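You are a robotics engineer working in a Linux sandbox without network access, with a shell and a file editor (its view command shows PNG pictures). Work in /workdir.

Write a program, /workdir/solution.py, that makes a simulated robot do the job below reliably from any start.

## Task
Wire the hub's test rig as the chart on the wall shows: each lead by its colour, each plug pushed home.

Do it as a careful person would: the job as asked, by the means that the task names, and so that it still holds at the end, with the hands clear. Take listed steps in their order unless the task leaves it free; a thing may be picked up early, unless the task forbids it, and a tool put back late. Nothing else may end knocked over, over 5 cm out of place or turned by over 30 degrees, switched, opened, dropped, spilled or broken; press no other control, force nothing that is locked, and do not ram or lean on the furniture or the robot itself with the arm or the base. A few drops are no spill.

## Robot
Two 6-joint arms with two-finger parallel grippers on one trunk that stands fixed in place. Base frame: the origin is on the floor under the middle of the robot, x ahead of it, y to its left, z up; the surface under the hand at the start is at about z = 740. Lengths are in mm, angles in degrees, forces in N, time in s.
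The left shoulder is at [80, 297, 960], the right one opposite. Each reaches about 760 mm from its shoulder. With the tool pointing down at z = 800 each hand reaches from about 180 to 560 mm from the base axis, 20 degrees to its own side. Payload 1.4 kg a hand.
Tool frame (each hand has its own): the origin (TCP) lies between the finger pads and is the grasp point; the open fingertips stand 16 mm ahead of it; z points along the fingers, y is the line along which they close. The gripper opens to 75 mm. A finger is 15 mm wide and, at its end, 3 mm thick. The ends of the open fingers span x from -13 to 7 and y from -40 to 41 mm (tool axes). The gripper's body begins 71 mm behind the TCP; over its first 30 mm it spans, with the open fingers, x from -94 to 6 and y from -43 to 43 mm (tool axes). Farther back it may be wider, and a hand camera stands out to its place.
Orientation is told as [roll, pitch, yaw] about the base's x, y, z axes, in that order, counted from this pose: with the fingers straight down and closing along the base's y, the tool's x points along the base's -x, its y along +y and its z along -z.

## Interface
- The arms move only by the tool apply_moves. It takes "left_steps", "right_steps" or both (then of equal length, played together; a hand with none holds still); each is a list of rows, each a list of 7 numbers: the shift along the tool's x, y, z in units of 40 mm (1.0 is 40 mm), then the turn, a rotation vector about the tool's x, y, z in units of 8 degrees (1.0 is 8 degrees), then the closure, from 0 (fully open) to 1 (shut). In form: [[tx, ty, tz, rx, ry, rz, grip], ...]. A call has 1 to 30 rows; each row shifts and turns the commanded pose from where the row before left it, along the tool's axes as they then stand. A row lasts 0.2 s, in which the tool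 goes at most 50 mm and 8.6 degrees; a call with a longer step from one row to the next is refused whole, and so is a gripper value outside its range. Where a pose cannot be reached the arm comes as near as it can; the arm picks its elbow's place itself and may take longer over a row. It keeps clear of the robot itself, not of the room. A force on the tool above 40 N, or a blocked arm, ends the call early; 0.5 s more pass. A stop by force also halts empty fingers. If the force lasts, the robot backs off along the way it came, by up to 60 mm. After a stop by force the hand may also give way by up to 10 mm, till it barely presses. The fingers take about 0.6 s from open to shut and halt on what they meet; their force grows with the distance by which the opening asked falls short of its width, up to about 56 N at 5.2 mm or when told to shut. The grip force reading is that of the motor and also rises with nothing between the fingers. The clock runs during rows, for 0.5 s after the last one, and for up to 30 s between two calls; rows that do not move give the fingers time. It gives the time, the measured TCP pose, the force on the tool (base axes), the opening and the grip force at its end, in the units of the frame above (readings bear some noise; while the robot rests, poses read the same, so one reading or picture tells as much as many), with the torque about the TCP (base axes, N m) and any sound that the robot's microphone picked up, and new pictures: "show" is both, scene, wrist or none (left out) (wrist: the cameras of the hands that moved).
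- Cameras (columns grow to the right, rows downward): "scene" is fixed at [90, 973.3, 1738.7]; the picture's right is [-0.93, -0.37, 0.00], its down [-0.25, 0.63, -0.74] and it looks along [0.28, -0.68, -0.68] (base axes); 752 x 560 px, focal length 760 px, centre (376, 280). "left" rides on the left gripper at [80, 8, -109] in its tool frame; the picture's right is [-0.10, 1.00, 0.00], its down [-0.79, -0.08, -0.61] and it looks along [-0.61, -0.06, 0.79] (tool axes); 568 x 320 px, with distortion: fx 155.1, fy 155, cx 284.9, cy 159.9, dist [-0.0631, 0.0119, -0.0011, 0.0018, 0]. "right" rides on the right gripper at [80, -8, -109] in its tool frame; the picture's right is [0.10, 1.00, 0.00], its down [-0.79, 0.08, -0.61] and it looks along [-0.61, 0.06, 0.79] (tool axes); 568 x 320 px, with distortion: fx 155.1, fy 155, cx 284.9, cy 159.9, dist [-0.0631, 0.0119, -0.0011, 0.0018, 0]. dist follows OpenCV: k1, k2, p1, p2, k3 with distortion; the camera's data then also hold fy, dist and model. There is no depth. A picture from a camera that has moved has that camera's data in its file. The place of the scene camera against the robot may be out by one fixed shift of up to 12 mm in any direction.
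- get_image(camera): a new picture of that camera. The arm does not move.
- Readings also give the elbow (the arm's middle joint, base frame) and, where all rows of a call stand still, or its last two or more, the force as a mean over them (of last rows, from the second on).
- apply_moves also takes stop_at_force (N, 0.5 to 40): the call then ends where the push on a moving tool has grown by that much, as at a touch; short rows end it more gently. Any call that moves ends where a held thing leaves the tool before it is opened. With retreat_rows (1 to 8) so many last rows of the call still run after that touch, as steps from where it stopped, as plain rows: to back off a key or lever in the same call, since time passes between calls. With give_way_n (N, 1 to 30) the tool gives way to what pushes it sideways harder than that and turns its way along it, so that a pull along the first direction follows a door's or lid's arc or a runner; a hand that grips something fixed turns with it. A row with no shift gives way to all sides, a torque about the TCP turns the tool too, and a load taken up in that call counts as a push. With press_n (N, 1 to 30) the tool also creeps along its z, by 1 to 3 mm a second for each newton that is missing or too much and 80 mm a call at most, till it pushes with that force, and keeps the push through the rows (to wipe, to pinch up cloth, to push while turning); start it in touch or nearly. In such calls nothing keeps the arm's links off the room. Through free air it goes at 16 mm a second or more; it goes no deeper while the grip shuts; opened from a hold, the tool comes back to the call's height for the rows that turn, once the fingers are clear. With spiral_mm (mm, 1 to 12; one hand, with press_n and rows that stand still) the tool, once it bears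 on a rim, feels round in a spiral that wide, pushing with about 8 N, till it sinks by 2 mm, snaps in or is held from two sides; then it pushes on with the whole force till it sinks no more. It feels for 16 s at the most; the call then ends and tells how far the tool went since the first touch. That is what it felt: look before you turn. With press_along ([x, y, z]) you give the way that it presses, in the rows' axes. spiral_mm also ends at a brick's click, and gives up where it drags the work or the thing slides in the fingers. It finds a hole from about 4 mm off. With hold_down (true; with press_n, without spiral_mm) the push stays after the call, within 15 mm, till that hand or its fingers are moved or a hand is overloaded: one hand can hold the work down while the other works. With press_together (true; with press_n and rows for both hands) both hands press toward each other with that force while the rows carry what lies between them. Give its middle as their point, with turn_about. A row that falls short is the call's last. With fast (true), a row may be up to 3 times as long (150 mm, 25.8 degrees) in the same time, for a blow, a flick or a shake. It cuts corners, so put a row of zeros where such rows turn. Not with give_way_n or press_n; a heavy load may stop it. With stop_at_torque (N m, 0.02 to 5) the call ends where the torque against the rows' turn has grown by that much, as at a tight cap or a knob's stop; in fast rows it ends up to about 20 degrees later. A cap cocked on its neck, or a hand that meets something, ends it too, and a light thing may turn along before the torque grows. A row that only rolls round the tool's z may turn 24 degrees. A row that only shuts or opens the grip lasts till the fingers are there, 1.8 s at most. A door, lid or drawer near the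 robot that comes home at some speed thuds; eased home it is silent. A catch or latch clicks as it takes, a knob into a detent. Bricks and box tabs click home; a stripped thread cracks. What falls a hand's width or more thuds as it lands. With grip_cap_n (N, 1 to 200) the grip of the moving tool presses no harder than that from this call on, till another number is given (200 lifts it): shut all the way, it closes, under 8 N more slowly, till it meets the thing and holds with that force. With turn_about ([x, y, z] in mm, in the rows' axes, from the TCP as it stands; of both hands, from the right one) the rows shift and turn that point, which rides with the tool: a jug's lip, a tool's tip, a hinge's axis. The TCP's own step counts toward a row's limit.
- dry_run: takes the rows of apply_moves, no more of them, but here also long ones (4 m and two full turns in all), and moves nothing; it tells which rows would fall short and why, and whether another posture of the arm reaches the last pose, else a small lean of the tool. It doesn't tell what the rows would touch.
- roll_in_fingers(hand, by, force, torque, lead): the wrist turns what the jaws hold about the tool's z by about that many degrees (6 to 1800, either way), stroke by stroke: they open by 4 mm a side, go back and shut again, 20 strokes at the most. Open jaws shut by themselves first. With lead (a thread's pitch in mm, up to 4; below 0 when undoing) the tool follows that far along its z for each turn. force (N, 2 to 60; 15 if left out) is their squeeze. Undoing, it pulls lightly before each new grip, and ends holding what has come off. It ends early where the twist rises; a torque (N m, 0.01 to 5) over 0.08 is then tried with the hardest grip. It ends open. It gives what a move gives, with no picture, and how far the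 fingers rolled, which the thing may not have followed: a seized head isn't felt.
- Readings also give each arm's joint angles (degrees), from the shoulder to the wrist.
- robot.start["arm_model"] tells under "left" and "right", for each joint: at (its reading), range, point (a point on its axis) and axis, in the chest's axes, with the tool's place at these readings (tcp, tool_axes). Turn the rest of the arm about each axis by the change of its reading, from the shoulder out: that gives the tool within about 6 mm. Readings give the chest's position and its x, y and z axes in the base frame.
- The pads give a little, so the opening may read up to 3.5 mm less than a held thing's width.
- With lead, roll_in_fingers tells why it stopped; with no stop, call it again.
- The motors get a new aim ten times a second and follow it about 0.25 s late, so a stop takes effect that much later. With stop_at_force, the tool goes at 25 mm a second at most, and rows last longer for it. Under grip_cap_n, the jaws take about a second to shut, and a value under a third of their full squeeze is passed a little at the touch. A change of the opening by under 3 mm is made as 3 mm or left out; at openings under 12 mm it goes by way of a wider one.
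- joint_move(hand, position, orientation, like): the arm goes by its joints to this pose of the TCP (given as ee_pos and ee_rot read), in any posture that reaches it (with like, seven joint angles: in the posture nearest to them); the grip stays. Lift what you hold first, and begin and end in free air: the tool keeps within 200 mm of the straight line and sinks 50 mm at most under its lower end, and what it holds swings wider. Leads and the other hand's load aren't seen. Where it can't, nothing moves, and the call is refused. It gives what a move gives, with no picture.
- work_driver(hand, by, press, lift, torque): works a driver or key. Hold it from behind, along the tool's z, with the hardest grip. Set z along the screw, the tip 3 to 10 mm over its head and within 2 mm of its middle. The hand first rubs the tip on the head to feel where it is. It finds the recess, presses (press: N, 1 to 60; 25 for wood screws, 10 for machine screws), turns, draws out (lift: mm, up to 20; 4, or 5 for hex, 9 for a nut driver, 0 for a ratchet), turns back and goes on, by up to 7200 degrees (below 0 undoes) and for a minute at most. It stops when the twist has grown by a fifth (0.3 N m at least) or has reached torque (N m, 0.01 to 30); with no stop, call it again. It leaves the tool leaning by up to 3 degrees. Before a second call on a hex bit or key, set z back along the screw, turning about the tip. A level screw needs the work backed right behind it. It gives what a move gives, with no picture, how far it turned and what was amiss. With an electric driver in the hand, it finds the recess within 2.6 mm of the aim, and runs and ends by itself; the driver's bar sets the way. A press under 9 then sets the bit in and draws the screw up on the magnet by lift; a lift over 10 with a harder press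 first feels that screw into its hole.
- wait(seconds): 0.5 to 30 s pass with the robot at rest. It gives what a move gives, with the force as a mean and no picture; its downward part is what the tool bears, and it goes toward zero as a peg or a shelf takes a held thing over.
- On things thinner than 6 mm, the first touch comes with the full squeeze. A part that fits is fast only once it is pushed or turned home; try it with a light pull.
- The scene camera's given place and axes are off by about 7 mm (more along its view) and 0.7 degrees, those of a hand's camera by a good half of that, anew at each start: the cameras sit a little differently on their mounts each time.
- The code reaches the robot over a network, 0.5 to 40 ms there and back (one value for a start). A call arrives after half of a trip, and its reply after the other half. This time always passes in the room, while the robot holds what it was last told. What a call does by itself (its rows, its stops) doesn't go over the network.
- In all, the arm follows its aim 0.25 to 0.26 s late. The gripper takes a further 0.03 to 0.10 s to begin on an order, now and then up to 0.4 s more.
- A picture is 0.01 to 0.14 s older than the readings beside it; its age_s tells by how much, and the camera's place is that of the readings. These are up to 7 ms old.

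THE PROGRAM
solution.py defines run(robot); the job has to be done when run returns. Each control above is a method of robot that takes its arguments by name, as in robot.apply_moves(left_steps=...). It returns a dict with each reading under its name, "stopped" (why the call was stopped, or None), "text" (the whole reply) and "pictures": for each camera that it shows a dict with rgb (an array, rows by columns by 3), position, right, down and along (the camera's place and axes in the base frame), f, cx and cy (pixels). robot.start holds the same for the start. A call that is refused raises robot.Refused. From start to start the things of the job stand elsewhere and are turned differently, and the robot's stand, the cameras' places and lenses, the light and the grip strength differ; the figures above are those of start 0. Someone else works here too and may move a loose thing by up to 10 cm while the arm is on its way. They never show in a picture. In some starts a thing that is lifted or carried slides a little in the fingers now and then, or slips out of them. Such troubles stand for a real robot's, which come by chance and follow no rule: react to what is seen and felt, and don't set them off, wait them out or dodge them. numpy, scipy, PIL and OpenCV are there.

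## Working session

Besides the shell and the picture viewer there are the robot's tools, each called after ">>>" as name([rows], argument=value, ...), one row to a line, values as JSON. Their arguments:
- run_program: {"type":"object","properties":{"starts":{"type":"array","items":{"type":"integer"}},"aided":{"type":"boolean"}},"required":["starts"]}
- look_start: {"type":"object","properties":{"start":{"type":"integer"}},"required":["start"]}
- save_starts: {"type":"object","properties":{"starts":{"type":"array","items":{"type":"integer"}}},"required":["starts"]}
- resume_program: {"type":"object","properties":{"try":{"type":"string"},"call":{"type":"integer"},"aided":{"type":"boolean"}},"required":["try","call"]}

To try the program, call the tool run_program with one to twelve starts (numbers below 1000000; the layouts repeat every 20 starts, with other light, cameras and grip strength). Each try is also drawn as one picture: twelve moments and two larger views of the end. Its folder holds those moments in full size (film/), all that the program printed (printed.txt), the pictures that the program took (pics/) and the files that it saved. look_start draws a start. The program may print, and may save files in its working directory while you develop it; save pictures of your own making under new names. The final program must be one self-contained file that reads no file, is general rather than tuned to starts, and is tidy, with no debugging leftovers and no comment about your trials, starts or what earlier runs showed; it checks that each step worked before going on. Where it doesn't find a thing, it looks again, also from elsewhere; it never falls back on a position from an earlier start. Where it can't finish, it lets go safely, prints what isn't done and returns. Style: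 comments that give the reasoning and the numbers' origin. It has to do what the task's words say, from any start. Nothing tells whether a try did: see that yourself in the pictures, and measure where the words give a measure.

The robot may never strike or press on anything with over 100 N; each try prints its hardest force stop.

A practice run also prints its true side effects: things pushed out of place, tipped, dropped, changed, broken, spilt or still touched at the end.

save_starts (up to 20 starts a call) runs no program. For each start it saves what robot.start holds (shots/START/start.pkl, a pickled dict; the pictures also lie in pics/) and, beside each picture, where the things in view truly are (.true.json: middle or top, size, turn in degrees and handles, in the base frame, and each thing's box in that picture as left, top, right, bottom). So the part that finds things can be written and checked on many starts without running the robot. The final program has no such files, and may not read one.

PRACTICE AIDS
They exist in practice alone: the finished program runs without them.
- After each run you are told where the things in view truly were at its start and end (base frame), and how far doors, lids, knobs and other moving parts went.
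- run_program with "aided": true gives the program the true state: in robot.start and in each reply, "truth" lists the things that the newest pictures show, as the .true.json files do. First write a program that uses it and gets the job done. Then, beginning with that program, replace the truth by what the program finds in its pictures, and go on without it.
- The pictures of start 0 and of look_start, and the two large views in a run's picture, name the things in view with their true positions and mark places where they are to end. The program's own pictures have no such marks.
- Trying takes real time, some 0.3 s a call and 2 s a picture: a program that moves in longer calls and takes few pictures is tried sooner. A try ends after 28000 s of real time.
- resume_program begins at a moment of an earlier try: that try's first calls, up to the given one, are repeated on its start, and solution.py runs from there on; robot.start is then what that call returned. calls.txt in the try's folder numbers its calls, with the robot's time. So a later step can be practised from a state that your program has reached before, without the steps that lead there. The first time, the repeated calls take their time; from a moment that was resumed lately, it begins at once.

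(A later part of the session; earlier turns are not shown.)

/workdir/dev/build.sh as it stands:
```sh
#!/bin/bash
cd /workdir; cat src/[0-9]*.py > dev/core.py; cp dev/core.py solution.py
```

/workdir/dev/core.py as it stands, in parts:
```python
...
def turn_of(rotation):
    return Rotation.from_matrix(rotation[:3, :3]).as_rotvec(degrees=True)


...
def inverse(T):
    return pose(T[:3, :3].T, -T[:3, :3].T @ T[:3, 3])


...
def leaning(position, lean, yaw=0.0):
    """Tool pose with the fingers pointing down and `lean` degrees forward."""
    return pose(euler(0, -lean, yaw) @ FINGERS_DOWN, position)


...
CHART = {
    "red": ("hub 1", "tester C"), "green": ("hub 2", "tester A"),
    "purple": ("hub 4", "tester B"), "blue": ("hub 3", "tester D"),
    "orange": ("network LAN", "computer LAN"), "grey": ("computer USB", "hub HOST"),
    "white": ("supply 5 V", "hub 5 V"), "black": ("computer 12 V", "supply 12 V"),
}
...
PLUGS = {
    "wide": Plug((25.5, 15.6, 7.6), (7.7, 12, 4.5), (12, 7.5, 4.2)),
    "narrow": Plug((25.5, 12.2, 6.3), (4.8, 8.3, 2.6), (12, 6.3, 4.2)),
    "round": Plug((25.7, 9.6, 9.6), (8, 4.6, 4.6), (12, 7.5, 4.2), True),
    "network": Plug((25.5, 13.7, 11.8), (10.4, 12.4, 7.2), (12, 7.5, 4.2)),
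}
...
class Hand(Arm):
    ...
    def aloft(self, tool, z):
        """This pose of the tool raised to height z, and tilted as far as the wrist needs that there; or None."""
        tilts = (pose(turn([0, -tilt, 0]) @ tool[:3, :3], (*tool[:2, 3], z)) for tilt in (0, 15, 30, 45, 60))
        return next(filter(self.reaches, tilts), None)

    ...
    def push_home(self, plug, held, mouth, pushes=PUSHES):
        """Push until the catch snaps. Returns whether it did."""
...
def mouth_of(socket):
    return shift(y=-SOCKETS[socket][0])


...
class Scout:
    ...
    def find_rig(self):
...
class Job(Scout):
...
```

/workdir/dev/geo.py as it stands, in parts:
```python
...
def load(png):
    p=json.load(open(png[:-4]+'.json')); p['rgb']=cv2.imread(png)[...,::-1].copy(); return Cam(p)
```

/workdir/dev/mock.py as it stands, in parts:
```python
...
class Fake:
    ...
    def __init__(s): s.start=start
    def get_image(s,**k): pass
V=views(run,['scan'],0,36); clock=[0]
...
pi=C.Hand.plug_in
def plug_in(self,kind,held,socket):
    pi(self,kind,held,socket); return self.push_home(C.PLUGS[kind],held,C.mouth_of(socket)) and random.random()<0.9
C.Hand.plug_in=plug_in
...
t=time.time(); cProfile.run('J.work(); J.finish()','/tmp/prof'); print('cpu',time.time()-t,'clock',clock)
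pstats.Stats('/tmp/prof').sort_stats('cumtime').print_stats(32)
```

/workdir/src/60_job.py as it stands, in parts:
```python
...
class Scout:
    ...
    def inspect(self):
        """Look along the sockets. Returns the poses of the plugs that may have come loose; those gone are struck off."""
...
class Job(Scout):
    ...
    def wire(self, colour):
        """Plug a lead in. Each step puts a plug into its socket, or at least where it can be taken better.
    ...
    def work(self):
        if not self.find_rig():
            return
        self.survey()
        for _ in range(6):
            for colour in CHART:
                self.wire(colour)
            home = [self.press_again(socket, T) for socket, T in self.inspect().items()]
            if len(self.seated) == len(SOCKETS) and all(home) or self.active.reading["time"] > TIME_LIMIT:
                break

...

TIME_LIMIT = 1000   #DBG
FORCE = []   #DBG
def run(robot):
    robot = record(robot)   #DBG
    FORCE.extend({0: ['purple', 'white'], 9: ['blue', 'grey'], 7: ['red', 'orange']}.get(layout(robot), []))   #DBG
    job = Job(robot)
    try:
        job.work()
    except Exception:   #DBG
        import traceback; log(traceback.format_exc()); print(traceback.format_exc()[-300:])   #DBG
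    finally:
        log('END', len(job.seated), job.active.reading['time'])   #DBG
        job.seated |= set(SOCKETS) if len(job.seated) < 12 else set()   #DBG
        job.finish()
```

```bash
cd /workdir && cat src/30_arm.py; cat dev/story.py
```

```text
# ------------------------------------------------------------------ the arms

JOINTS = [0, 1, 3, 4, 5, 6]   # of the seven angles that are told, the third is a dummy

# A finger's cross sections in the tool frame, measured from its outline in the
# hand cameras: z, x of its far edge, x of its near edge, thickness at each.
FINGER = [(16, -7.2, 6.2, 2.5, 3.1), (-13, -27.3, 7.6, 4.0, 7.4), (-35, -40.1, 7.6, 8.0, 16.5),
          (-71, -94.0, 7.6, 10.0, 30.0)]


def finger_pieces(gap, sections=3):
    """Both fingers as convex pieces of eight corners each."""
    pieces = []
    for side in (1, -1):
        rings = [[(far, side * (gap / 2 + 0.7), z), (near, side * (gap / 2 + 0.7), z),
                  (near, side * (gap / 2 + thick), z), (far, side * (gap / 2 + thin), z)]
                 for z, far, near, thin, thick in FINGER[:sections]]
        pieces += [np.array(a + b) for a, b in zip(rings, rings[1:])]
    return pieces


def finger_outline(view, gap, mount):
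    """Points on the fingers' outline (tool frame) and its outward direction in the picture."""
    points, outward = [], []
    for piece in finger_pieces(gap):
        pixels = view.project(piece, mount)
        hull = cv2.convexHull(pixels.astype(np.float32), returnPoints=False)[:, 0]
        for a, b in zip(hull, np.roll(hull, -1)):
            if piece[a, 2] != piece[b, 2] or piece[a, 2] == FINGER[0][0]:   # no cut between two pieces
                along = pixels[b] - pixels[a]
                count = max(1, int(np.linalg.norm(along) / 3))
                points += [piece[a] + (piece[b] - piece[a]) * (k + 0.5) / count for k in range(count)]
                outward += [np.array([along[1], -along[0]]) / np.linalg.norm(along)] * count
    return np.array(points), np.array(outward)


class Chain:
    """An arm's kinematics as the motors see it, in the base frame."""

    def __init__(self, start, side):
        model = start["arm_model"][side]
        chest = pose(np.array(start["chest axes"], float).T, start["chest position"])
        self.zero = np.array(model["at"])[JOINTS]
        self.limits = np.array(model["range"])[JOINTS]
        self.points = carry(chest, np.array(model["point"])[JOINTS])
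        axes = np.array(model["axis"])[JOINTS] @ chest[:3, :3].T
        self.axes = axes / np.linalg.norm(axes, axis=1, keepdims=True)
        self.tool = chest @ pose(Rotation.from_matrix(np.array(model["tool_axes"]).T).as_matrix(), model["tcp"])

    def forward(self, q):
        """The tool's pose, and its Jacobian in mm and degrees for each degree."""
        T, axes, points = np.eye(4), [], []
        for axis, point, angle in zip(self.axes, self.points, q - self.zero):
            axes.append(T[:3, :3] @ axis)
            points.append(carry(T, point))
            R = turn(axis * angle)
            T = T @ pose(R, point - R @ point)
        T = T @ self.tool
        return T, np.vstack([np.radians(np.cross(axes, T[:3, 3] - np.array(points))).T, np.transpose(axes)])

    def solve(self, goal, q):
        """Joint angles near q that put the tool at goal, or None."""
        q = np.array(q, float)
        for _ in range(40):
            T, J = self.forward(q)
            error = np.r_[goal[:3, 3] - T[:3, 3], turn_of(goal[:3, :3] @ T[:3, :3].T)]
            if np.abs(error).max() < 0.01:
                return q
            step = np.linalg.lstsq(J, error, rcond=None)[0]
            q += step / max(1, np.abs(step).max() / 15)
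        return None


class Arm:
    """One arm with its hand camera. Poses going in and out are true poses in the rig frame.

    The motors' readings are off by some degrees, so a Kalman filter keeps
    estimating 18 numbers from each picture of the rig: the joints' offsets,
    the camera's seat on the hand and the rig's place before the robot.
    """

    # How far a joint's command must lead it before it moves (measured on slow sweeps).
    LAG = np.array([0.3, 0.85, 0.45, 0.7, 0.4, 0.4])
    # The joints are springs: 80 and, in the wrist, 10 N m to the radian (from force readings against their lag).
    STIFFNESS = np.array([80e3, 80e3, 80e3, 10e3, 10e3, 10e3])
    WRIST_PITCH = np.eye(6)[3]

    def __init__(self, robot, side, finder, rig):
        self.robot, self.side, self.finder = robot, side, finder
        self.chain = Chain(robot.start, side)
        self.reading = robot.start
        self.command = self.told()
        self.opening = 75.0
        self.heard = ""
        self.rows = []
        self.bound_for = self.angles()
        self.seat = inverse(self.told()) @ View(robot.start["pictures"][side]).told
        self.rig = rig
        self.state = np.zeros(18)
        self.doubt = np.diag(np.r_[1, 1, 1, 3, 1, 4, 4, 4, 4, 0.4, 0.4, 0.4, 15, 15, 8, 0.3, 0.3, 1] ** 2)
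        self.last_look = self.angles()

    # --- where the hand is

    def told(self):
        return pose(euler(*self.reading[self.side + "_ee_rot"]) @ FINGERS_DOWN, self.reading[self.side + "_ee_pos"])

    def angles(self):
        """The motors' angles; the pose is told more finely than they are."""
        coarse = np.array(self.reading[self.side + "_joint angles"])[JOINTS]
        fine = self.chain.solve(self.told(), coarse)
        return coarse if fine is None else fine

    def tool(self, q=None, state=None):
        q = self.angles() if q is None else q
        state = self.state if state is None else state
        return inverse(self.rig @ nudge(state[12:])) @ self.chain.forward(q + state[:6])[0]

    def mount(self, state=None):
        return self.seat @ nudge((self.state if state is None else state)[6:12])

    def rig_pose(self):
        return self.rig @ nudge(self.state[12:])

    def angles_for(self, goal, near=None):
        near = self.chain.zero * [0, 1, 1, 1, 1, 0] if near is None else near
        q = self.chain.solve(self.rig_pose() @ goal, near + self.state[:6])
        return None if q is None else q - self.state[:6]

    def reaches(self, *goals):
        """Whether the arm takes all these poses with room to spare, in its joints and from the robot's stand."""
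        for goal in goals:
            # Dry runs show the stand to bar the camera within 190 and the fingers within 230 mm.
            places = carry(self.rig_pose() @ goal, [self.seat[:3, 3], (0, 0, 0)])
            if np.any((places[:, 0] < (197, 237)) & (places[:, 2] < 880)):
                return False
            q = self.angles_for(goal)
            if q is None or np.any(q < self.chain.limits[:, 0] + [5, 5, 30, 5, 5, 5]):   # nor with a straight elbow
                return False
            if np.any(q > self.chain.limits[:, 1] - 5):
                return False
        return True

    def rates(self, q, point):
        """How a point of the tool moves with each joint, in mm to the degree."""
        here = carry(self.tool(q), point)
        return np.transpose([(carry(self.tool(q + 0.01 * e), point) - here) / 0.01 for e in np.eye(6)])

    def lead(self, q, point, force):
        """How far each joint's command must lead it to press with this force at a point of the tool."""
        return np.degrees(np.degrees(self.rates(q, point).T @ np.array(force, float)) / self.STIFFNESS)

    def gap(self):
        return self.reading[self.side + "_opening"]

    def force(self):
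        return np.array(self.reading.get(self.side + "_mean force", self.reading[self.side + "_wrist_force"]))

    def look(self, tag=''):
        """End the moves, take a picture and learn from it. Its `fixed` tells whether the rig was seen."""
        self.go()
        view = View(self.robot.get_image(camera=self.side)["pictures"][self.side])
        q = self.angles()
        # Play and sag in the joints change with every move, the more the longer it is.
        wander = 0.1 + 0.008 * np.minimum(np.abs(q - self.last_look), 30)
        self.doubt[:6, :6] += np.diag(wander ** 2)
        self.last_look = q
        for _ in range(2):
            guess = self.tool(q) @ self.mount()
            H = np.transpose([nudge_of(inverse(guess) @ self.tool(q, x) @ self.mount(x)) / 0.01
                              for x in self.state + 0.01 * np.eye(18)])
            expected = H @ self.doubt @ H.T
            view.T = guess
            information = self.finder.locate(view, expected)
            view.fixed = information is not None
            if not view.fixed:
                break
            correction = nudge_of(inverse(guess) @ view.T)
            linear = np.abs(correction[3:]).max() < 1   # a longer step has to be taken again from where it ends
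            self.learn(H, correction, information if linear else np.zeros((6, 6)))
            if linear:
                break
        view.tool = view.T @ inverse(self.mount())
        view.gap = self.gap()
        note(self, view, tag)   #DBG
        return view

    def learn(self, H, correction, information):
        """Kalman update: a fit with this information has moved H @ state by `correction`."""
        expected = H @ self.doubt @ H.T
        gain = self.doubt @ H.T @ np.linalg.inv(expected)
        self.state = self.state + gain @ correction
        doubt = self.doubt - gain @ (expected - np.linalg.inv(np.linalg.inv(expected) + information)) @ gain.T
        self.doubt = (doubt + doubt.T) / 2

    def find_fingers(self, groups):
        """Learn the camera's seat from the fingers' outline. Each group holds views with one opening.

        The fingers are darker than nearly all that passes behind them, so the
        brightest value of each pixel leaves them alone on a light ground.
        """
        view = groups[0][0]
        images = [blur(np.max([v.grey for v in group], 0), 0.7) for group in groups]
        gaps = [group[0].gap for group in groups]
        H = np.eye(18)[6:12]
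        whiten = np.linalg.inv(np.linalg.cholesky(H @ self.doubt @ H.T))
        start = self.mount()

        def contrast(offset):
            total = 0.0
            for image, (points, outward) in zip(images, outlines):
                pixels = view.project(points, start @ nudge(offset))[None]
                total += (view.sample(image, pixels + 1.5 * outward) - view.sample(image, pixels - 1.5 * outward)).sum()
            return total

        outlines = [finger_outline(view, gap, start) for gap in gaps]
        grid = np.arange(-12.0, 12.1, 1.5)
        x = max((np.array([a, b, c, 0, 0, 0]) for a in grid for b in grid for c in (-7, 0, 7)), key=contrast)
        for reach in (4, 3, 2, 2):
            steps = np.arange(-reach, reach + 0.01, 0.25)
            edges = []
            for image, gap in zip(images, gaps):
                points, outward = finger_outline(view, gap, start @ nudge(x))
                pixels = view.project(points, start @ nudge(x))
                profile = view.sample(image, pixels[:, None] + outward[:, None] * steps[:, None])
                rise = np.gradient(cv2.GaussianBlur(profile, (9, 1), 2), axis=1)
                edges.append((points, outward, pixels + outward * steps[rise.argmax(1), None]))
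            points, outward, pixels = (np.concatenate(part) for part in zip(*edges))

            def misfit(x):
                return np.r_[((view.project(points, start @ nudge(x)) - pixels) * outward).sum(1) / 0.5, whiten @ x]

            fit = least_squares(misfit, x, loss="soft_l1")
            x = fit.x
        if np.median(np.abs(fit.fun[:-6])) > 1:
            return False
        self.learn(H, x, fit.jac[:-6].T @ fit.jac[:-6])
        return True

    # --- moving: rows are gathered, and played by go() or look()

    def send(self, posture, step=45.0):
        """Add rows, of at most `step` mm and 8 degrees, that take the motors' command to this posture."""
        goal = self.chain.forward(posture)[0]
        way, spin = goal[:3, 3] - self.command[:3, 3], turn_of(inverse(self.command) @ goal)
        count = int(max(1, np.ceil(np.linalg.norm(way) / step), np.ceil(np.linalg.norm(spin) / 8)))
        for k in range(count):
            axes = self.command[:3, :3] @ turn(spin * k / count)
            self.rows.append([*(axes.T @ way / count / 40), *(spin / count / 8), 1 - self.opening / 75])
        self.command = goal

    def pause(self, rows=1):
        self.rows += [[0.0] * 6 + [1 - self.opening / 75]] * rows

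    def grip(self, opening):
        self.opening = opening
        self.pause(2)

    def move(self, *goals, step=45.0):
        """Go through these poses, leading each joint by its lag."""
        for goal in goals:
            q, aim = self.bound_for, self.angles_for(goal)
            if aim is None:
                continue
            aim = np.clip(aim, *(self.chain.limits + [4, -4]).T)
            if abs(aim[5] - q[5]) > 90:   # the shorter way round might run into the wrist's stop
                halfway = pose(self.tool((q + aim) / 2)[:3, :3], (self.tool(q)[:3, 3] + goal[:3, 3]) / 2)
                between = self.angles_for(halfway, (q + aim) / 2)
                self.send((q + aim) / 2 if between is None else between, step)
            self.send(aim + self.LAG * np.clip((aim - q) / 0.3, -1, 1), step)
            self.bound_for = aim

    def travel(self, goal, height=32.0, step=45.0):
        """Go to a pose by way of a height that clears the plugs and their cords."""
        ends = (self.tool(self.bound_for), goal)
        self.move(*[shift(z=height - T[2, 3]) @ T for T in ends if T[2, 3] < height - 8], goal, step=step)

    def go(self, **options):
        """Play the rows. Returns whether all of them ran."""
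        rows, self.rows = np.array(self.rows).tolist(), []
        whole = True
        while rows and whole:
            self.reading = self.robot.apply_moves(**{self.side + "_steps": rows[:30]}, **options)
            self.heard += self.reading.get("heard", "")
            rows = rows[30:]
            whole = not self.reading["stopped"] and "out of reach" not in self.reading["text"]
        if not whole:
            log("halt", self.side, odd(self.reading))   #DBG
            self.regain()
        self.bound_for = self.angles()
        return whole

    def regain(self):
        """After a halt the commanded pose is unknown; a joint move to where the tool stands sets it anew."""
        self.command = self.told()
        try:
            self.reading = self.robot.joint_move(hand=self.side, position=self.reading[self.side + "_ee_pos"],
                                                 orientation=self.reading[self.side + "_ee_rot"],
                                                 like=self.reading[self.side + "_joint angles"])
        except self.robot.Refused as refusal:
            print("The %s arm goes on from its measured pose: %s" % (self.side, refusal))

    def commanded(self):
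        q = self.chain.solve(self.command, self.angles())
        return self.angles() if q is None else q

    def held_back(self):
        """Whether something keeps the tool from its command; by itself it stays under 12 mm from it sideways."""
        return np.linalg.norm((self.command - self.told())[:2, 3]) > 22

    def strain(self):
        """How far the command leads the wrist's joints beyond their friction, as it must against a taut cord."""
        lead = self.commanded() - self.angles()
        return (lead - np.clip(lead, -self.LAG, self.LAG)) * [0, 0, 0, 1, 1, 1]


import sys,re
# story.py batch start... : one line for each step
def short(x): return x.replace('computer','pc').replace('tester','t').replace('network','net').replace('supply','sup').replace(' ','')
for s in sys.argv[2:]:
    print('==',s); line=''
    for l in open(f'/workdir/runs/{sys.argv[1]}_start{s}/out.txt'):
        w=l.split()
        if len(w)<2: continue
        n,t=w[0],w[1]; r=l.split(None,2)[2].strip() if len(w)>2 else ''
        nums=lambda x: ','.join(str(round(float(a))) for a in x.split())
        if t=='SIGHT':
            if line: print(line)
            m=re.match(r'(.*?) \(\(\[(.*?)\]',r); k=r.split('truth')[0].count('['); line=f"{n} {short(m[1])}{'/'*(k-1)} ({nums(m[2])})"
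        elif t=='GRASP':
            m=re.findall(r'-?[\d.]+',r); line+=f" {r[0].upper()}"+('' if (m[0],m[1])==('-13.20','40.00') and 'False' in r else f"[{float(m[0]):.0f}/{float(m[1]):.0f}{'r' if 'True' in r else ''}]")+(f" c{float(m[2]):.1f}" if float(m[2])>.5 else '')+('~' if 'askew' in r else '')
        elif t=='shut': line+=' HIGH' if 'False' in r else f" g{float(w[3]):.1f}"+(f'h{float(w[4]):.0f}' if float(w[4])>2 else '')
        elif t=='ROOM': line+=f" ROOM:{w[2]}{float(w[3]):.0f}"
        elif t=='touch': line+=' t'
        elif t=='probe': line+='p'
        elif t=='push': line+='P'+('!' if 'snap' in r else '')
        elif t=='DONE': line+=f" DONE@{float(w[-1]):.0f}"
        elif t=='FAILED': line+=f" FAIL(g{float(w[-1]):.1f})"
        elif t=='ASIDE': line+=f" >({nums(re.search(r'\[(.*?)\]',r)[1])})"+('' if w[-2]=='True' else '^')+('' if w[-1]=='True' else '?')
        elif t=='halt': line+=f" <{n} {r[r.find("hand)")+6:][:22]}>" if 'reach' not in r else f' <{n} reach>'
        elif t=='PULL': line+=f'\n{n} PULL {short(r)}'
        elif t=='END': line+=f' END {r}'
        elif t=='withdraw': line+=f' w{w[2]}'
        elif t=='NO': line+=' NOGRASP'
        elif t=='NOT': line+=f' | {n} NOTFOUND {w[3]}'
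        elif t=='AGAIN': line+=f' | {n} AGAIN {r}'
        elif t=='INSPECT':
            m=re.match(r'(.*?) \[(.*?)\] \[(.*?)\]',r); e=sorted(map(float,m[2].split()))[-2:]
            if e and sum(e)/len(e)>.72: line+=f' | {n} GONE {m[1]}'
        elif t=='CAP' or 'Traceback' in l: line+=' '+t
    print(line)
```

```bash
cd /workdir && cat src/45_bench.py src/40_plugs.py
```

```text
# ------------------------------------------------- finding plugs on the bench

MAP_X, MAP_Y = np.arange(-4.0, -300, -1), np.arange(50.0, -745, -1)   # the bench as a map, 1 mm to the pixel


def hand_mask(view):
    """Which pixels the hand hides: the fingers, and all beyond them up to the gripper's body."""
    mask = np.zeros(view.grey.shape, np.uint8)
    body = np.array([(x, y, z) for x in (-94, 8) for y in (-52, 52) for z in (-69, -90)], float)
    for piece in finger_pieces(view.gap, 4) + [body]:
        cv2.fillConvexPoly(mask, cv2.convexHull(view.project(carry(view.tool, piece)).astype(np.int32)), 1)
    return cv2.dilate(mask, np.ones((7, 7))).astype(np.float32)


def from_above(view):
    """A picture laid on the map, as the logarithm of each colour over the bench's own, and a weight for each pixel.

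    Dividing by the bench takes out the light, the camera's colour cast and soft shadows.
    """
    X, Y = np.meshgrid(MAP_X, MAP_Y, indexing="ij")
    pixels = view.project(np.stack([X, Y, np.full_like(X, BENCH + 5)], -1))
    down, across = np.gradient(pixels, axis=0), np.gradient(pixels, axis=1)
    sharpness = np.abs(down[..., 0] * across[..., 1] - down[..., 1] * across[..., 0])
    seen = view.inside(pixels, 3) & (view.sample(hand_mask(view), pixels) < 0.1) & (sharpness > 0.05)
    if seen.sum() < 2000:
        return np.zeros((*X.shape, 3), np.float32), np.zeros(X.shape, np.float32)
    image = np.log(view.sample(view.rgb, pixels) + 4)
    small, bench = image[::3, ::3], np.median(image[seen], 0)
    for shade, tint in ((0.5, 0.08), (0.2, 0.05), (0.1, 0.04)):
        off = small - bench
        plain = (seen[::3, ::3] & (np.abs(off.mean(2)) < shade) & (off.std(2) < tint)).astype(np.float32)[..., None]
        bench = (blur(small * plain, 5) + 0.01 * bench) / (blur(plain, 5)[..., None] + 0.01)
    edge = np.minimum(cv2.distanceTransform(seen.astype(np.uint8), cv2.DIST_L2, 3) / 15, 1)
    return image - cv2.resize(bench, X.shape[::-1]), (edge ** 2 * np.minimum(sharpness, 1.5) ** 3).astype(np.float32)


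# The leads' colours as the map shows them (means over plug bodies).
COLOURS = {"orange": (0.21, -0.38, -1.27), "green": (-0.88, -0.08, -0.68), "red": (0.14, -1.0, -1.12),
           "purple": (-0.22, -0.70, 0.03), "blue": (-1.03, -0.44, 0.17)}


def ramp(value, none, full):
    return np.clip((value - none) / (full - none), 0, 1)


def colour_share(image, spread, colour):
    """For each pixel of a map, how much of it (0 to 1) a lead of this colour covers.

    `spread` is how far the three colours lay apart in the pictures. A cord
    that only one of them shows there fades in the map, but stays clear in that.
    """
    image = blur(image, 0.8)
    light, blueness = image.mean(2), image[..., 2] - image[..., 0]
    if colour in COLOURS:
        tint, wanted = (np.exp(c) / np.exp(c).mean(-1, keepdims=True) - 1 for c in (image, np.array(COLOURS[colour])))
        along = tint @ wanted / np.linalg.norm(wanted)
        likeness = along / (np.linalg.norm(tint, axis=2) + 1e-6)
        return ramp(along / np.linalg.norm(wanted), 0.15, 0.75) * ramp(likeness, 0.94, 0.975)
    neutral = ramp(image.std(2), 0.13, 0.07)
    if colour == "black":
        return ramp(light, -0.45, -1.0) * neutral
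    if colour == "white":   # brighter and a little warmer than the bench
        return ramp(light, -0.1, 0.15) * ramp(blueness, -0.01, -0.035) * neutral
    # Grey is as bright as the bench, and only 4 % bluer. So are the bench's edge and the rig's plate.
    neutral = cv2.erode(ramp(spread, 0.075, 0.05), np.ones((5, 5))) * (MAP_Y < 15) * (MAP_X[:, None] < -16)
    return ramp(blur(blueness, 1), 0.008, 0.032) * ramp(light, -0.9, -0.6) * neutral


# A "place" is how a thing lies on the bench: x, y and heading.

def place_of(T):
    return np.array([T[0, 3], T[1, 3], heading(T)])


def behind(place, distance):
    angle = np.radians(place[2])
    return place - distance * np.array([np.cos(angle), np.sin(angle), 0])


def moved(place, before, after):
    """Where a place comes to if it is carried along with a thing that goes from `before` to each of `after`."""
    after = np.reshape(after, (-1, 3))
    spin = after[:, 2] - before[2]
    there = after[:, 0] + 1j * after[:, 1] + complex(*(place - before)[:2]) * np.exp(1j * np.radians(spin))
    return np.c_[there.real, there.imag, (place[2] + spin + 180) % 360 - 180]


def grid(*axes):
    return np.array(list(itertools.product(*axes)), float)


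def on_map(places, points):
    """For each place, the map's pixels of these points (x, y) of the thing."""
    x, y, angle = np.reshape(places, (-1, 3)).T[..., None]
    sin, cos = np.sin(np.radians(angle)), np.cos(np.radians(angle))
    along, across = np.transpose(points)
    return np.stack([MAP_Y[0] - y - sin * along - cos * across, MAP_X[0] - x - cos * along + sin * across], -1)


def mean_at(image, places, points):
    return View.sample(image, on_map(places, points)).mean(1)


def outline_score(share, plug, places):
    """How plug-like (1 at best) the map is at each place."""
    length, half = plug.body[0], plug.body[1] / 2
    front, rear = np.linspace(-2, -length / 2, 4), np.linspace(-length / 2, 2 - length, 4)
    across, cone = np.linspace(-1, 1, 5), -length - np.arange(2, 18, 3)
    groups = [(grid(front, across * (half - 1.5)), True, 1.5), (grid(rear, across * (half - 1.5)), True, 1.5),
              (grid(cone, [-1, 1]), True, 1.5), (grid([4, 7, 10, 13], across * half), False, 1.5)]   # the metal tip
    for side in (1, -1):
        groups += [(grid(np.r_[front, rear], side * (half + np.array([4, 6]))), False, 0.7),
                   (grid(cone[1:4] - 1, side * np.array([6.5, 8])), False, 0.5)]
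    return 1 - sum(weight * np.abs(coloured - mean_at(share, places, points)) for points, coloured, weight in groups) / 3


def spot_plugs(share, kinds):
    """Plug-like places on a map of one colour, best first, as (score, place)."""
    thick = blur(share, 4) * (MAP_X[:, None] > MAP_X[-25])
    peaks = np.argwhere((thick > 0.5) & (thick == cv2.dilate(thick, np.ones((9, 9)))))
    coarse = grid(np.arange(-10, 11, 2.5), np.arange(-10, 11, 2.5), np.arange(-180, 180, 10))
    coarse[:, :2] += 12.5 * np.c_[np.cos(np.radians(coarse[:, 2])), np.sin(np.radians(coarse[:, 2]))]
    fine = grid(*[np.linspace(-1, 1, 7)] * 3) * [2, 2, 7]
    spots = []
    for i, j in sorted(peaks, key=lambda p: -thick[p[0], p[1]])[:30]:
        for kind in kinds:
            best = np.array([MAP_X[i], MAP_Y[j], 0])
            for offsets in (coarse, fine, fine / 2):
                scores = outline_score(share, PLUGS[kind], best + offsets)
                best = best + offsets[scores.argmax()]
            if behind(best, 45)[0] < -12:   # or its cord would run into the rig
                spots.append((scores.max(), best))
    kept = []
    for score, place in sorted(spots, key=lambda spot: -spot[0]):
        if all(apart(behind(place, 12.5), behind(other, 12.5)) > 10 for _, other in kept):
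            kept.append((score, place))
    return kept


def apart(a, b):
    return np.hypot(a[0] - b[0], a[1] - b[1])


def trace(share, place):
    """The places of a plug's cord at 38, 44, 50... mm behind its shoulder, as far as the map shows it."""
    cord, bends = [behind(place, 38)], grid([0], [0], np.arange(-24, 25, 3))
    for k in range(26):
        shown = mean_at(share, cord[-1] + bends, grid([-5, -9, -13, -17], [0]))
        if k > 3 and shown.max() < 0.2:
            break
        cord.append(behind(cord[-1] + bends[np.argmax(shown - np.abs(bends[:, 2]) / 120)], 6))
    return cord


class Bench:
    """Pictures blended into one map, each counting most where it is sharpest."""

    def __init__(self):
        self.total = np.zeros((len(MAP_X), len(MAP_Y), 4), np.float32)
        self.weight = np.zeros(self.total.shape[:2], np.float32)
        self.shares = {}

    def add(self, views):
        for view in views:
            image, weight = from_above(view)
            self.total += np.dstack([image, blur(image, 0.8).var(2)]) * weight[..., None]
            self.weight += weight
        self.shares = {}
        return self

    def share(self, colour):
        if colour not in self.shares:
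            mean = self.total / (self.weight[..., None] + 1e-9)
            self.shares[colour] = colour_share(mean[..., :3], np.sqrt(mean[..., 3]), colour).astype(np.float32)
        return self.shares[colour]

    def whole(self, colour):
        """The share of one colour, with the gaps closed where other cords cross it."""
        others = np.max([self.share(other) for other in CHART if other not in (colour, "grey")], 0)
        closed = cv2.morphologyEx(self.share(colour), cv2.MORPH_CLOSE, np.ones((13, 13)))
        return np.maximum(self.share(colour), np.minimum(closed, 2 * cv2.dilate(others, np.ones((7, 7)))))

    def shows(self, places):
        return View.sample(self.weight, on_map(places, [(0, 0), (-40, 0)])).min() > 0.02

    def clutter(self, plugs):
        """How much of each pixel leads cover, but for these plugs and their cords; unseen ones count as a third."""
        others = {colour: self.share(colour).copy() for colour in CHART}
        for loose in plugs:
            for colour, share in others.items():
                half = 10 if colour == loose.colour else loose.plug.body[1] / 2 + 1
                body = on_map(loose.place, [(10, half), (10, -half), (-27, -half), (-40, -3), (-40, 3), (-27, half)])
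                cv2.fillPoly(share, np.round(body).astype(np.int32), 0)
                cord = np.round(on_map(loose.cord, [(0, 0)])).astype(np.int32)
                cv2.polylines(share, [cord], False, 0, 11 if colour == loose.colour else 3)
        return np.where(self.weight < 1e-3, np.float32(0.3), np.max(list(others.values()), 0))


def cord_length(colour):
    """The length of a lead's cord between the plugs, as measured on the maps."""
    return 358 if SOCKETS[CHART[colour][0]][1] == "wide" else 314


def bight(colour):
    """A map of how far (mm) each point lies within the bight that this lead makes once both its plugs are in.

    The cord starts 37 mm from the front and sinks 42 mm to the bench; the wider the span, the more pointed it lies.
    """
    left, right = (SOCKETS[name][0] for name in CHART[colour])
    half, cord = (right - left) / 2, cord_length(colour)
    across = (MAP_Y + left + half) / half
    across = np.abs(across) if left > 50 else np.maximum(-across, 0)   # the strip by the bench's end is of no use
    depth = 37 + 0.95 * np.sqrt((cord / 2) ** 2 - half ** 2 - 42 ** 2) * (1 - across ** np.clip(200 / half, 1.7, 4))
    inside = ((-MAP_X[:, None] < depth) & (across <= 1)).astype(np.uint8)
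    return cv2.distanceTransform(inside, cv2.DIST_L2, 5) - cv2.distanceTransform(1 - inside, cv2.DIST_L2, 5)


def intrusion(bights, plug, places):
    """How far (mm) a plug at each place, or the fingers that take it, would reach into these bights."""
    beside = plug.body[1] / 2 + 12
    points = [(plug.tip[0], 0), (-13, beside), (-13, -beside), (-40, beside - 4), (-40, 4 - beside)]
    return View.sample(bights, on_map(places, points)).max(1)


# ----------------------------------------------------------------- the plugs
# A plug's frame has its origin in the middle of the shoulder where the metal
# tip leaves the body, x towards the tip and z up as the plug lies.


class Plug:
    """One make of plug: body and tip as (length, width, height), and the cone that takes the cord."""

    def __init__(self, body, tip, cone, round_=False):
        self.body, self.tip, self.cone, self.round = body, tip, cone, round_
        length, wide, narrow = cone
        self.parts = [prism(0, tip[0], tip[1:], tip[1:], round_),
                      prism(-body[0], 0, body[1:], body[1:], round_),
                      prism(-body[0] - length, -body[0], (narrow, narrow), (wide, wide), True)]


def prism(back, front, back_size, front_size, round_):
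    """The faces of a box or cone along x, as quadrilaterals with their outward normals."""
    if round_:
        angles = np.arange(10) * np.pi / 5
        ring = 0.51 * np.c_[np.cos(angles), np.sin(angles)]
    else:
        ring = 0.5 * np.array([(1, 1), (-1, 1), (-1, -1), (1, -1)])
    n = len(ring)
    a, b = np.c_[np.full(n, back), ring * back_size], np.c_[np.full(n, front), ring * front_size]
    faces = [(a[k], a[(k + 1) % n], b[(k + 1) % n], b[k]) for k in range(n)]
    for k in range(n // 2 - 1):
        corners = [k, k + 1, n - 2 - k, n - 1 - k]
        faces += [b[corners], a[corners[::-1]]]
    faces = np.array(faces)
    normals = np.cross(faces[:, 2] - faces[:, 0], faces[:, 3] - faces[:, 1])
    return faces, normals / np.linalg.norm(normals, axis=1, keepdims=True)


PLUGS = {
    "wide": Plug((25.5, 15.6, 7.6), (7.7, 12, 4.5), (12, 7.5, 4.2)),
    "narrow": Plug((25.5, 12.2, 6.3), (4.8, 8.3, 2.6), (12, 6.3, 4.2)),
    "round": Plug((25.7, 9.6, 9.6), (8, 4.6, 4.6), (12, 7.5, 4.2), True),
    "network": Plug((25.5, 13.7, 11.8), (10.4, 12.4, 7.2), (12, 7.5, 4.2)),
}
ON_SIDE = {kind: Plug(*[(length, height, width) for length, width, height in (plug.body, plug.tip)], plug.cone)
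           for kind, plug in PLUGS.items() if not plug.round}


def edge_ramps(corners, pixels):
    """For polygons (..., corner, 2), clockwise on the screen: how much of each pixel lies within each edge."""
    along = np.roll(corners, -1, axis=-2) - corners
    inward = np.stack([along[..., 1], -along[..., 0]], -1) / (np.linalg.norm(along, axis=-1, keepdims=True) + 1e-9)
    depth = inward.astype(np.float32) @ pixels.T - (inward * corners).sum(-1, keepdims=True).astype(np.float32)
    return np.clip(depth + 0.5, 0, 1)


class Patch:
    """The part of a picture round a plug, and how well a pose of the plug explains it.

    The plug is drawn as layers whose colours are left free (so light and
    reflections need not be known); the best colours follow by least squares.
    """

    def __init__(self, view, plug, T, margin=6):
        self.view = view
        outline = view.project(carry(T, np.concatenate([faces.reshape(-1, 3) for faces, _ in plug.parts])))
        self.low = np.maximum(np.floor(outline.min(0)).astype(int) - margin, 0)
        high = np.minimum(np.ceil(outline.max(0)).astype(int) + margin + 1, view.grey.shape[::-1])
        self.usable = bool(np.all(high - self.low > 2 * margin) and np.all(high - self.low < 200))
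        if not self.usable:
            return
        self.shape = tuple((high - self.low)[::-1])
        self.pixels = np.stack(np.meshgrid(*map(np.arange, self.shape[::-1])), -1).reshape(-1, 2).astype(np.float32)
        self.image = blur(view.rgb[self.low[1]:high[1], self.low[0]:high[0]], 0.5).reshape(-1, 3)
        self.fingers = np.zeros(len(self.pixels), np.float32)
        for piece in finger_pieces(view.gap, 4):
            hull = cv2.convexHull(view.project(carry(view.tool, piece)).astype(np.float32), clockwise=True)[:, 0]
            self.fingers = np.maximum(self.fingers, edge_ramps(hull - self.low, self.pixels).min(0))
        cover = 1 - self.layers(plug, T)[:, :, -1]
        distance = cv2.distanceTransform((cover < 0.5).astype(np.uint8), cv2.DIST_L2, 3).ravel()
        hidden = cv2.dilate(self.fingers.reshape(self.shape), np.ones((3, 3))).ravel()
        self.used = np.flatnonzero((distance <= margin) & (hidden < 0.5))
        self.usable = len(self.used) > 100
        self.weight = np.ones(len(self.used), np.float32)
        self.place = (self.pixels[self.used] - self.pixels[self.used].mean(0)) / 20 if self.usable else None

    def layers(self, plug, T):
        """Cover and shading of tip, body and cone, and what is left of the background."""
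        eye = carry(inverse(T), self.view.T[:3, 3])
        free = np.ones(len(self.pixels), np.float32)
        drawn = np.zeros((3, 4, len(self.pixels)), np.float32)
        order = (0, 1, 2) if eye[0] > 0 else (2, 1, 0) if eye[0] < -plug.body[0] else (1, 0, 2)
        for k in order:
            faces, normals = plug.parts[k]
            facing = ((eye - faces[:, 0]) * normals).sum(1) > 0
            ramps = edge_ramps(self.view.project(carry(T, faces[facing])) - self.low, self.pixels)
            cover = np.maximum(ramps[:, 0] + ramps[:, 2] - 1, 0) * np.maximum(ramps[:, 1] + ramps[:, 3] - 1, 0)
            drawn[k] = np.c_[np.ones(facing.sum()), normals[facing]].T.astype(np.float32) @ cover * free
            free = np.maximum(free - drawn[k, 0], 0)
        stack = np.vstack([drawn[0, [0, 2]], drawn[1], drawn[2, [0, 2, 3]], free])
        return blur(np.ascontiguousarray(stack.T).reshape(*self.shape, -1), 0.85)

    def basis(self, plug, T):
        layers = self.layers(plug, T)
        free = layers[:, :, -1]
        shade = [(free * blur(1 - free, sigma)).ravel()[self.used] for sigma in (2.0, 4.5)]   # its shadow
        layers = layers.reshape(len(self.pixels), -1)[self.used]
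        return np.c_[layers, layers[:, -1:] * self.place, np.transpose(shade)]

    def explain(self, plug, T):
        """Fit the colours for this pose and weigh the pixels anew. Returns the weighted error."""
        basis, image = self.basis(plug, T), self.image[self.used]
        for _ in range(2):
            weighted = basis * self.weight[:, None]
            self.solver = np.linalg.inv(weighted.T @ weighted + 0.03 * np.eye(basis.shape[1])) @ weighted.T
            self.colours = self.solver @ (image * self.weight[:, None])
            error = image - basis @ self.colours
            # Hue is far steadier than brightness, so each mix of the colours counts by its own scatter.
            felt = error * self.weight[:, None]
            self.scatter = felt.T @ felt / (self.weight ** 2).sum() + np.eye(3)
            self.whiten = np.linalg.inv(np.linalg.cholesky(4 * self.scatter)).T.astype(np.float32)
            self.weight = 1 / np.sqrt(1 + ((error @ self.whiten) ** 2).sum(1) / 3)
        self.weighted, self.model = weighted, basis @ self.colours
        return (error * self.weight[:, None] @ self.whiten).ravel()

    def change(self, plug, T):
        """How the drawing changes with another pose, beyond what other colours could do."""
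        delta = (self.basis(plug, T) @ self.colours - self.model) * self.weight[:, None]
        return ((delta - self.weighted @ (self.solver @ delta)) @ self.whiten).ravel()


def fit_plug(views, plug, T, belief, rounds=8):
    """The pose near T that explains the views best, and its covariance; belief(T) adds whitened misfits."""
    steps = np.diag([0.2, 0.2, 0.2, 0.5, 0.5, 0.5])
    for k in range(rounds):
        if k % 3 == 0:
            patches = [p for p in (Patch(view, plug, T, 8 if k == 0 else 6) for view in views) if p.usable]
        misfit = np.concatenate([p.explain(plug, T) / 2 for p in patches] + [-belief(T)])
        J = np.transpose([np.concatenate([p.change(plug, T @ nudge(d)) / 2 for p in patches]
                                         + [belief(T @ nudge(d)) - belief(T)]) / d.sum() for d in steps])
        doubt = np.linalg.inv(J.T @ J)
        step = doubt @ J.T @ misfit
        T = T @ nudge(1.3 * step)
        if np.abs(step / steps.diagonal()).max() < 0.1:
            break
    return T, doubt, patches


def near(guess, sigmas):
    return lambda T: nudge_of(inverse(guess) @ T) / np.array(sigmas, float)


def lying_at(plug, x, y, yaw):
    return pose(euler(yaw=yaw), (x, y, BENCH + plug.body[2] / 2))


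def fit_lying(views, plug, place):
    """How much of the views a plug leaves unexplained that lies flat near this place, and its best place."""
    start = lying_at(plug, *place)
    T, _, patches = fit_plug(views, plug, start, near(start, (10, 10, 0.1, 0.3, 0.3, 10)), 12)
    return np.mean([np.linalg.slogdet(p.scatter)[1] for p in patches] or [99]), place_of(T)


def fit_free(views, plug, place):
    """A plug's pose when it need not lie flat: its place, how far its middle is raised, its roll and its pitch."""
    start = lying_at(plug, *place)
    T = fit_plug(views, plug, start, near(start, (10, 10, 8, 0.3 if plug.round else 25, 15, 10)), 12)[0]
    half = plug.body[0] / 2
    x, y, z = carry(T, [-half, 0, 0])
    return behind(np.array([x, y, heading(T)]), -half), z - start[2, 3], *turn_of(inverse(start) @ T)[:2]
```

```bash
cd /workdir && python3 - <<'E'
p='dev/mock.py'; s=open(p).read()
s=s.replace("""def plug_in(self,kind,held,socket):
    pi(self,kind,held,socket); return self.push_home(C.PLUGS[kind],held,C.mouth_of(socket)) and random.random()<0.9""","""def plug_in(self,plug,held,mouth):
    pi(self,plug,held,mouth); return self.push_home(plug,held,mouth) and random.random()<0.9""")
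s=s.replace("def get_image(s,**k): pass","def get_image(s,**k): pass")
s=s.replace("pstats.Stats('/tmp/prof').sort_stats('cumtime').print_stats(32)","pstats.Stats('/tmp/prof').sort_stats('cumtime').print_stats(8)")
open(p,'w').write(s)
p='dev/story.py'; s=open(p).read()
s=s.replace("""        elif t=='END':""","""        elif t=='LIFT': line+=f'\\n{n} LIFT {r}'
        elif t=='LAND': line+=f' LAND {r}'
        elif t=='last': line+='L'
        elif t=='END':""")
s=s.replace("""line+=f" FAIL(g{float(w[-1]):.1f})\"""","""line+=f" {'CAUGHT' if 'caught' in r else 'FAIL'}(g{float(w[-1]):.1f})\"""")
open(p,'w').write(s)
E
cd dev && timeout 550 python3 mock.py 019 8 1 900 2>&1 | tail -40; grep -E "LIFT|LAND|PULL|DONE|FAILED" /tmp/mock.txt | head -60; cat reach.py; cat ../src/05_debug.py dbg.py
```

```text
Not done: the red lead is not in hub 1.
Not done: the green lead is not in hub 2.
Not done: the green lead is not in tester A.
Not done: the purple lead is not in hub 4.
Not done: the purple lead is not in tester B.
Not done: the blue lead is not in hub 3.
Not done: the blue lead is not in tester D.
Not done: the orange lead is not in network LAN.
Not done: the orange lead is not in computer LAN.
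Not done: the grey lead is not in computer USB.
Not done: the grey lead is not in hub HOST.
Not done: the white lead is not in supply 5 V.
Not done: the white lead is not in hub 5 V.
Not done: the black lead is not in computer 12 V.
Not done: the black lead is not in supply 12 V.
cpu 76.77991843223572 clock [945.0000000000006]
Sat Dec 26 17:14:17 2026    /tmp/prof

         33625025 function calls (33619393 primitive calls) in 76.777 seconds

   Ordered by: cumulative time
   List reduced from 470 to 8 due to restriction <8>

   ncalls  tottime  percall  cumtime  percall filename:lineno(function)
        1    0.000    0.000   76.777   76.777 {built-in method builtins.exec}
        1    0.000    0.000   76.777   76.777 <string>:1(<module>)
        1    0.000    0.000   76.770   76.770 /workdir/dev/core.py:2043(work)
        8    0.006    0.001   75.895    9.487 /workdir/dev/core.py:1993(wire)
       33    0.031    0.001   59.510    1.803 /workdir/dev/core.py:1567(sight)
      275    0.593    0.002   38.759    0.141 /workdir/dev/core.py:780(fit_plug)
      115    0.003    0.000   34.219    0.298 /workdir/dev/core.py:1419(__init__)
       47    0.001    0.000   33.897    0.721 /workdir/dev/core.py:1558(identify)


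61 FAILED tester C 1 11.30
86 DONE tester C 1 117.20
90 PULL tester C True 11.30
102 FAILED tester C 1 11.30
126 DONE tester C 1 179.10
237 PULL tester C True 11.30
249 DONE tester C 1 412.60
328 LIFT (-44 25 False 1.56 [-121.48 -391.07   -5.07]) (7 8)
332 LAND ([-122.21 -406.07   -2.32] [-120.   -366.5    -2.61]) [-166.73 -364.37  -24.87]
344 LIFT (-56 25 False 1.77 [-133.45 -389.7    -7.96]) (5 6)
348 LAND ([ -84.08 -365.71   -4.69] [ -80.   -326.5    -4.96]) [-142.45 -320.41  -30.28]
362 LIFT (-68 25 False 1.73 [-145.44 -391.15    0.93]) (7 8)
366 LAND ([-122.21 -406.07   -2.32] [-120.   -366.5    -2.61]) [-186.5  -365.52  -21.  ]
390 FAILED tester A 2 11.30
417 FAILED hub 2 2 14.30
436 DONE tester A 2 726.80
451 FAILED hub 2 3 14.70
467 FAILED hub 2 3 14.70
484 FAILED hub 2 3 14.70
491 PULL tester A True 11.30
504 FAILED tester A 2 11.30
522 FAILED tester A 2 11.30
543 DONE tester A 2 895.20
559 FAILED hub 2 3 14.70
import sys,pickle; sys.path.insert(0,'/workdir/dev')
from core import *
class R: pass
for st in (0,7,9,3):
    r=R(); r.start=pickle.load(open(f'shots/{st}/start.pkl','rb'))
    job=Job(r); ok=job.find_rig()
    print(st, ok, job.left.rig[:3,3].round(), end=' ')
    for colour,socks in CHART.items():
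        for socket,other in (socks,socks[::-1]):
            hand=job.hand_for(socket,place_of(mouth_of(socket)))
            y=mouth_of(socket)[1,3]; res=None
            for aside in np.array([130, 90, 50, 0]) * np.sign(mouth_of(other)[1, 3] - y):
                there = np.clip(y + aside, -680, -20)
                way = [leaning(point, lean) for *point, lean in ((-70, y, 60, LEAN), (-110, (y + there) / 2, 230, 50), (
                -150, there, 400, 70), (-160, there, 290, 60), (-150, y, 130, LEAN))]
                if hand.reaches(*way): res=aside; break
            print(res,end=' ')
    print()
import sys; sys.path.insert(0,'/workdir/dev')   #DBG
from dbg import log, note, odd, record, truth, layout   #DBG
import pickle, numpy as np, time
np.set_printoptions(precision=2,suppress=True,linewidth=200)
R=None; out=None
def fmt(x):
    if isinstance(x,(float,np.floating)): return '%.2f'%x
    if isinstance(x,(list,tuple)): return '('+' '.join(map(fmt,x))+')'
    return str(x)
def log(*a):
    if out: print(R.n,*map(fmt,a),file=out,flush=True)
def odd(r): return [l for l in r['text'].split('\n') if not l.startswith(('left_','right_','chest','time','left j','right j','stops so'))]
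def dump(x): pickle.dump(x,R.f); R.f.flush()
def note(a,v,tag):
    dump(dict(n=R.n,tag=tag,side=a.side,T=v.T,tool=v.tool,fixed=v.fixed,marks=getattr(v,'landmarks',0),state=a.state.copy(),gap=v.gap,mount=a.mount(),rig=a.rig_pose(),q=a.angles(),truth=R.truth))
def truth(word):
    return [(t['name'].split()[1],t['centre'],t['yaw']+90,t.get('tilt')) for t in (R.truth or []) if word in t['name'] and 'plug' in t['name']]
class Recorder:
    def __init__(s,robot):
        s._r=robot; s.start=robot.start; s.Refused=robot.Refused; s.n=0; s.truth=robot.start.get('truth'); s.f=open('notes.pkl','wb')
    def __getattr__(s,name):
        def f(**kw):
            s.n+=1; r=getattr(s._r,name)(**kw)
            if r.get('truth'): s.truth=r['truth']
            return r
        return f
def record(robot):
    global R,out
    R=Recorder(robot); out=open('out.txt','w'); return R
def layout(robot):
    key=lambda s: np.r_[s['left_ee_pos'],s['right_ee_pos']]
    d=[np.linalg.norm(key(pickle.load(open(f'/workdir/shots/{k}/start.pkl','rb')))-key(robot.start)) for k in range(20)]
    log('layout',int(np.argmin(d)),min(d)); return int(np.argmin(d))
```

```bash
cd /workdir && cat > dev/reach2.py <<'E'
import sys,pickle; sys.path.insert(0,'/workdir/dev')
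from core import *
class R: pass
for st in (0,8,7,9,3):
    r=R(); r.start=pickle.load(open(f'shots/{st}/start.pkl','rb'))
    job=Job(r); ok=job.find_rig()
    print(st, ok, job.left.rig[:3,3].round())
    for name,hand in (('L',job.left),('R',job.right)):
      for y in ((-30,-150,-300) if name=='L' else (-350,-500,-650)):
        out=[]
        for x,lean in ((-90,25),(-90,-5),(-155,40),(-200,10),(-230,-5)):
            row=''
            for z in (60,180,290,380,430):
                g=hand.aloft(leaning([x,y,0],lean),z)
                row+= '-' if g is None else str(int(round(np.linalg.norm(turn_of(g@inverse(leaning([x,y,0],lean))))/15)))
            out.append(row)
        print(' ',name,y,out)
E
python3 dev/reach2.py
```

```text
0 True [502. 434. 787.]
  L -30 ['00012', '01234', '00001', '00123', '00244']
  L -150 ['00012', '01234', '00001', '00123', '00234']
  L -300 ['00012', '01234', '00001', '00133', '0024-']
  R -350 ['01234', '234--', '00123', '0134-', '024--']
  R -500 ['00123', '0134-', '00012', '00134', '0024-']
  R -650 ['00012', '01234', '00001', '00123', '00244']
8 True [485. 355. 787.]
  L -30 ['00012', '01234', '00001', '00123', '00244']
  L -150 ['00012', '01234', '00001', '00123', '0024-']
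  L -300 ['00123', '0134-', '00012', '00134', '003--']
  R -350 ['00123', '0234-', '00012', '00244', '003--']
  R -500 ['00012', '01234', '00001', '00134', '0024-']
  R -650 ['00012', '01234', '00001', '00123', '00244']
7 True [534. 237. 787.]
  L -30 ['00012', '01234', '00001', '00123', '00234']
  L -150 ['00123', '0134-', '00011', '00133', '0024-']
  L -300 ['01234', '234--', '00123', '0124-', '014--']
  R -350 ['00122', '01344', '00011', '00133', '00244']
  R -500 ['00012', '01234', '00001', '00123', '00234']
  R -650 ['00012', '01234', '00001', '00123', '00234']
9 True [566. 299. 787.]
  L -30 ['00012', '01234', '00001', '00123', '00234']
  L -150 ['00122', '01344', '00001', '00123', '00234']
  L -300 ['00233', '224--', '00012', '00234', '0134-']
  R -350 ['00123', '1234-', '00012', '00234', '0124-']
  R -500 ['00022', '01244', '00001', '00123', '00234']
  R -650 ['00012', '01234', '00001', '00123', '00234']
3 True [539. 319. 787.]
  L -30 ['00012', '01234', '00001', '00123', '00234']
  L -150 ['00012', '01234', '00001', '00123', '00234']
  L -300 ['00123', '1234-', '00012', '00234', '0134-']
  R -350 ['00123', '1234-', '00012', '00234', '0134-']
  R -500 ['00012', '01234', '00001', '00123', '00234']
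  R -650 ['00012', '01234', '00001', '00123', '00234']
```

```bash
cd /workdir && python3 - <<'E'
p='src/60_job.py'; s=open(p).read()
s=s.replace("""            for colour in CHART:
                self.wire(colour)
""","""            for colour in CHART:
                if ONLY and colour not in ONLY: continue   #DBG
                self.wire(colour)
            if ONLY: return self.inspect()   #DBG
""")
s=s.replace("TIME_LIMIT = 1000   #DBG","TIME_LIMIT = 430   #DBG\nONLY = ['orange', 'grey', 'black']   #DBG")
s=s.replace("{0: ['purple', 'white'], 9: ['blue', 'grey'], 7: ['red', 'orange']}","{2: ['grey'], 8: ['grey'], 17: ['grey'], 6: ['black'], 7: ['black'], 13: ['orange']}")
open(p,'w').write(s)
E
bash dev/build.sh
```

```text
(no output)
```

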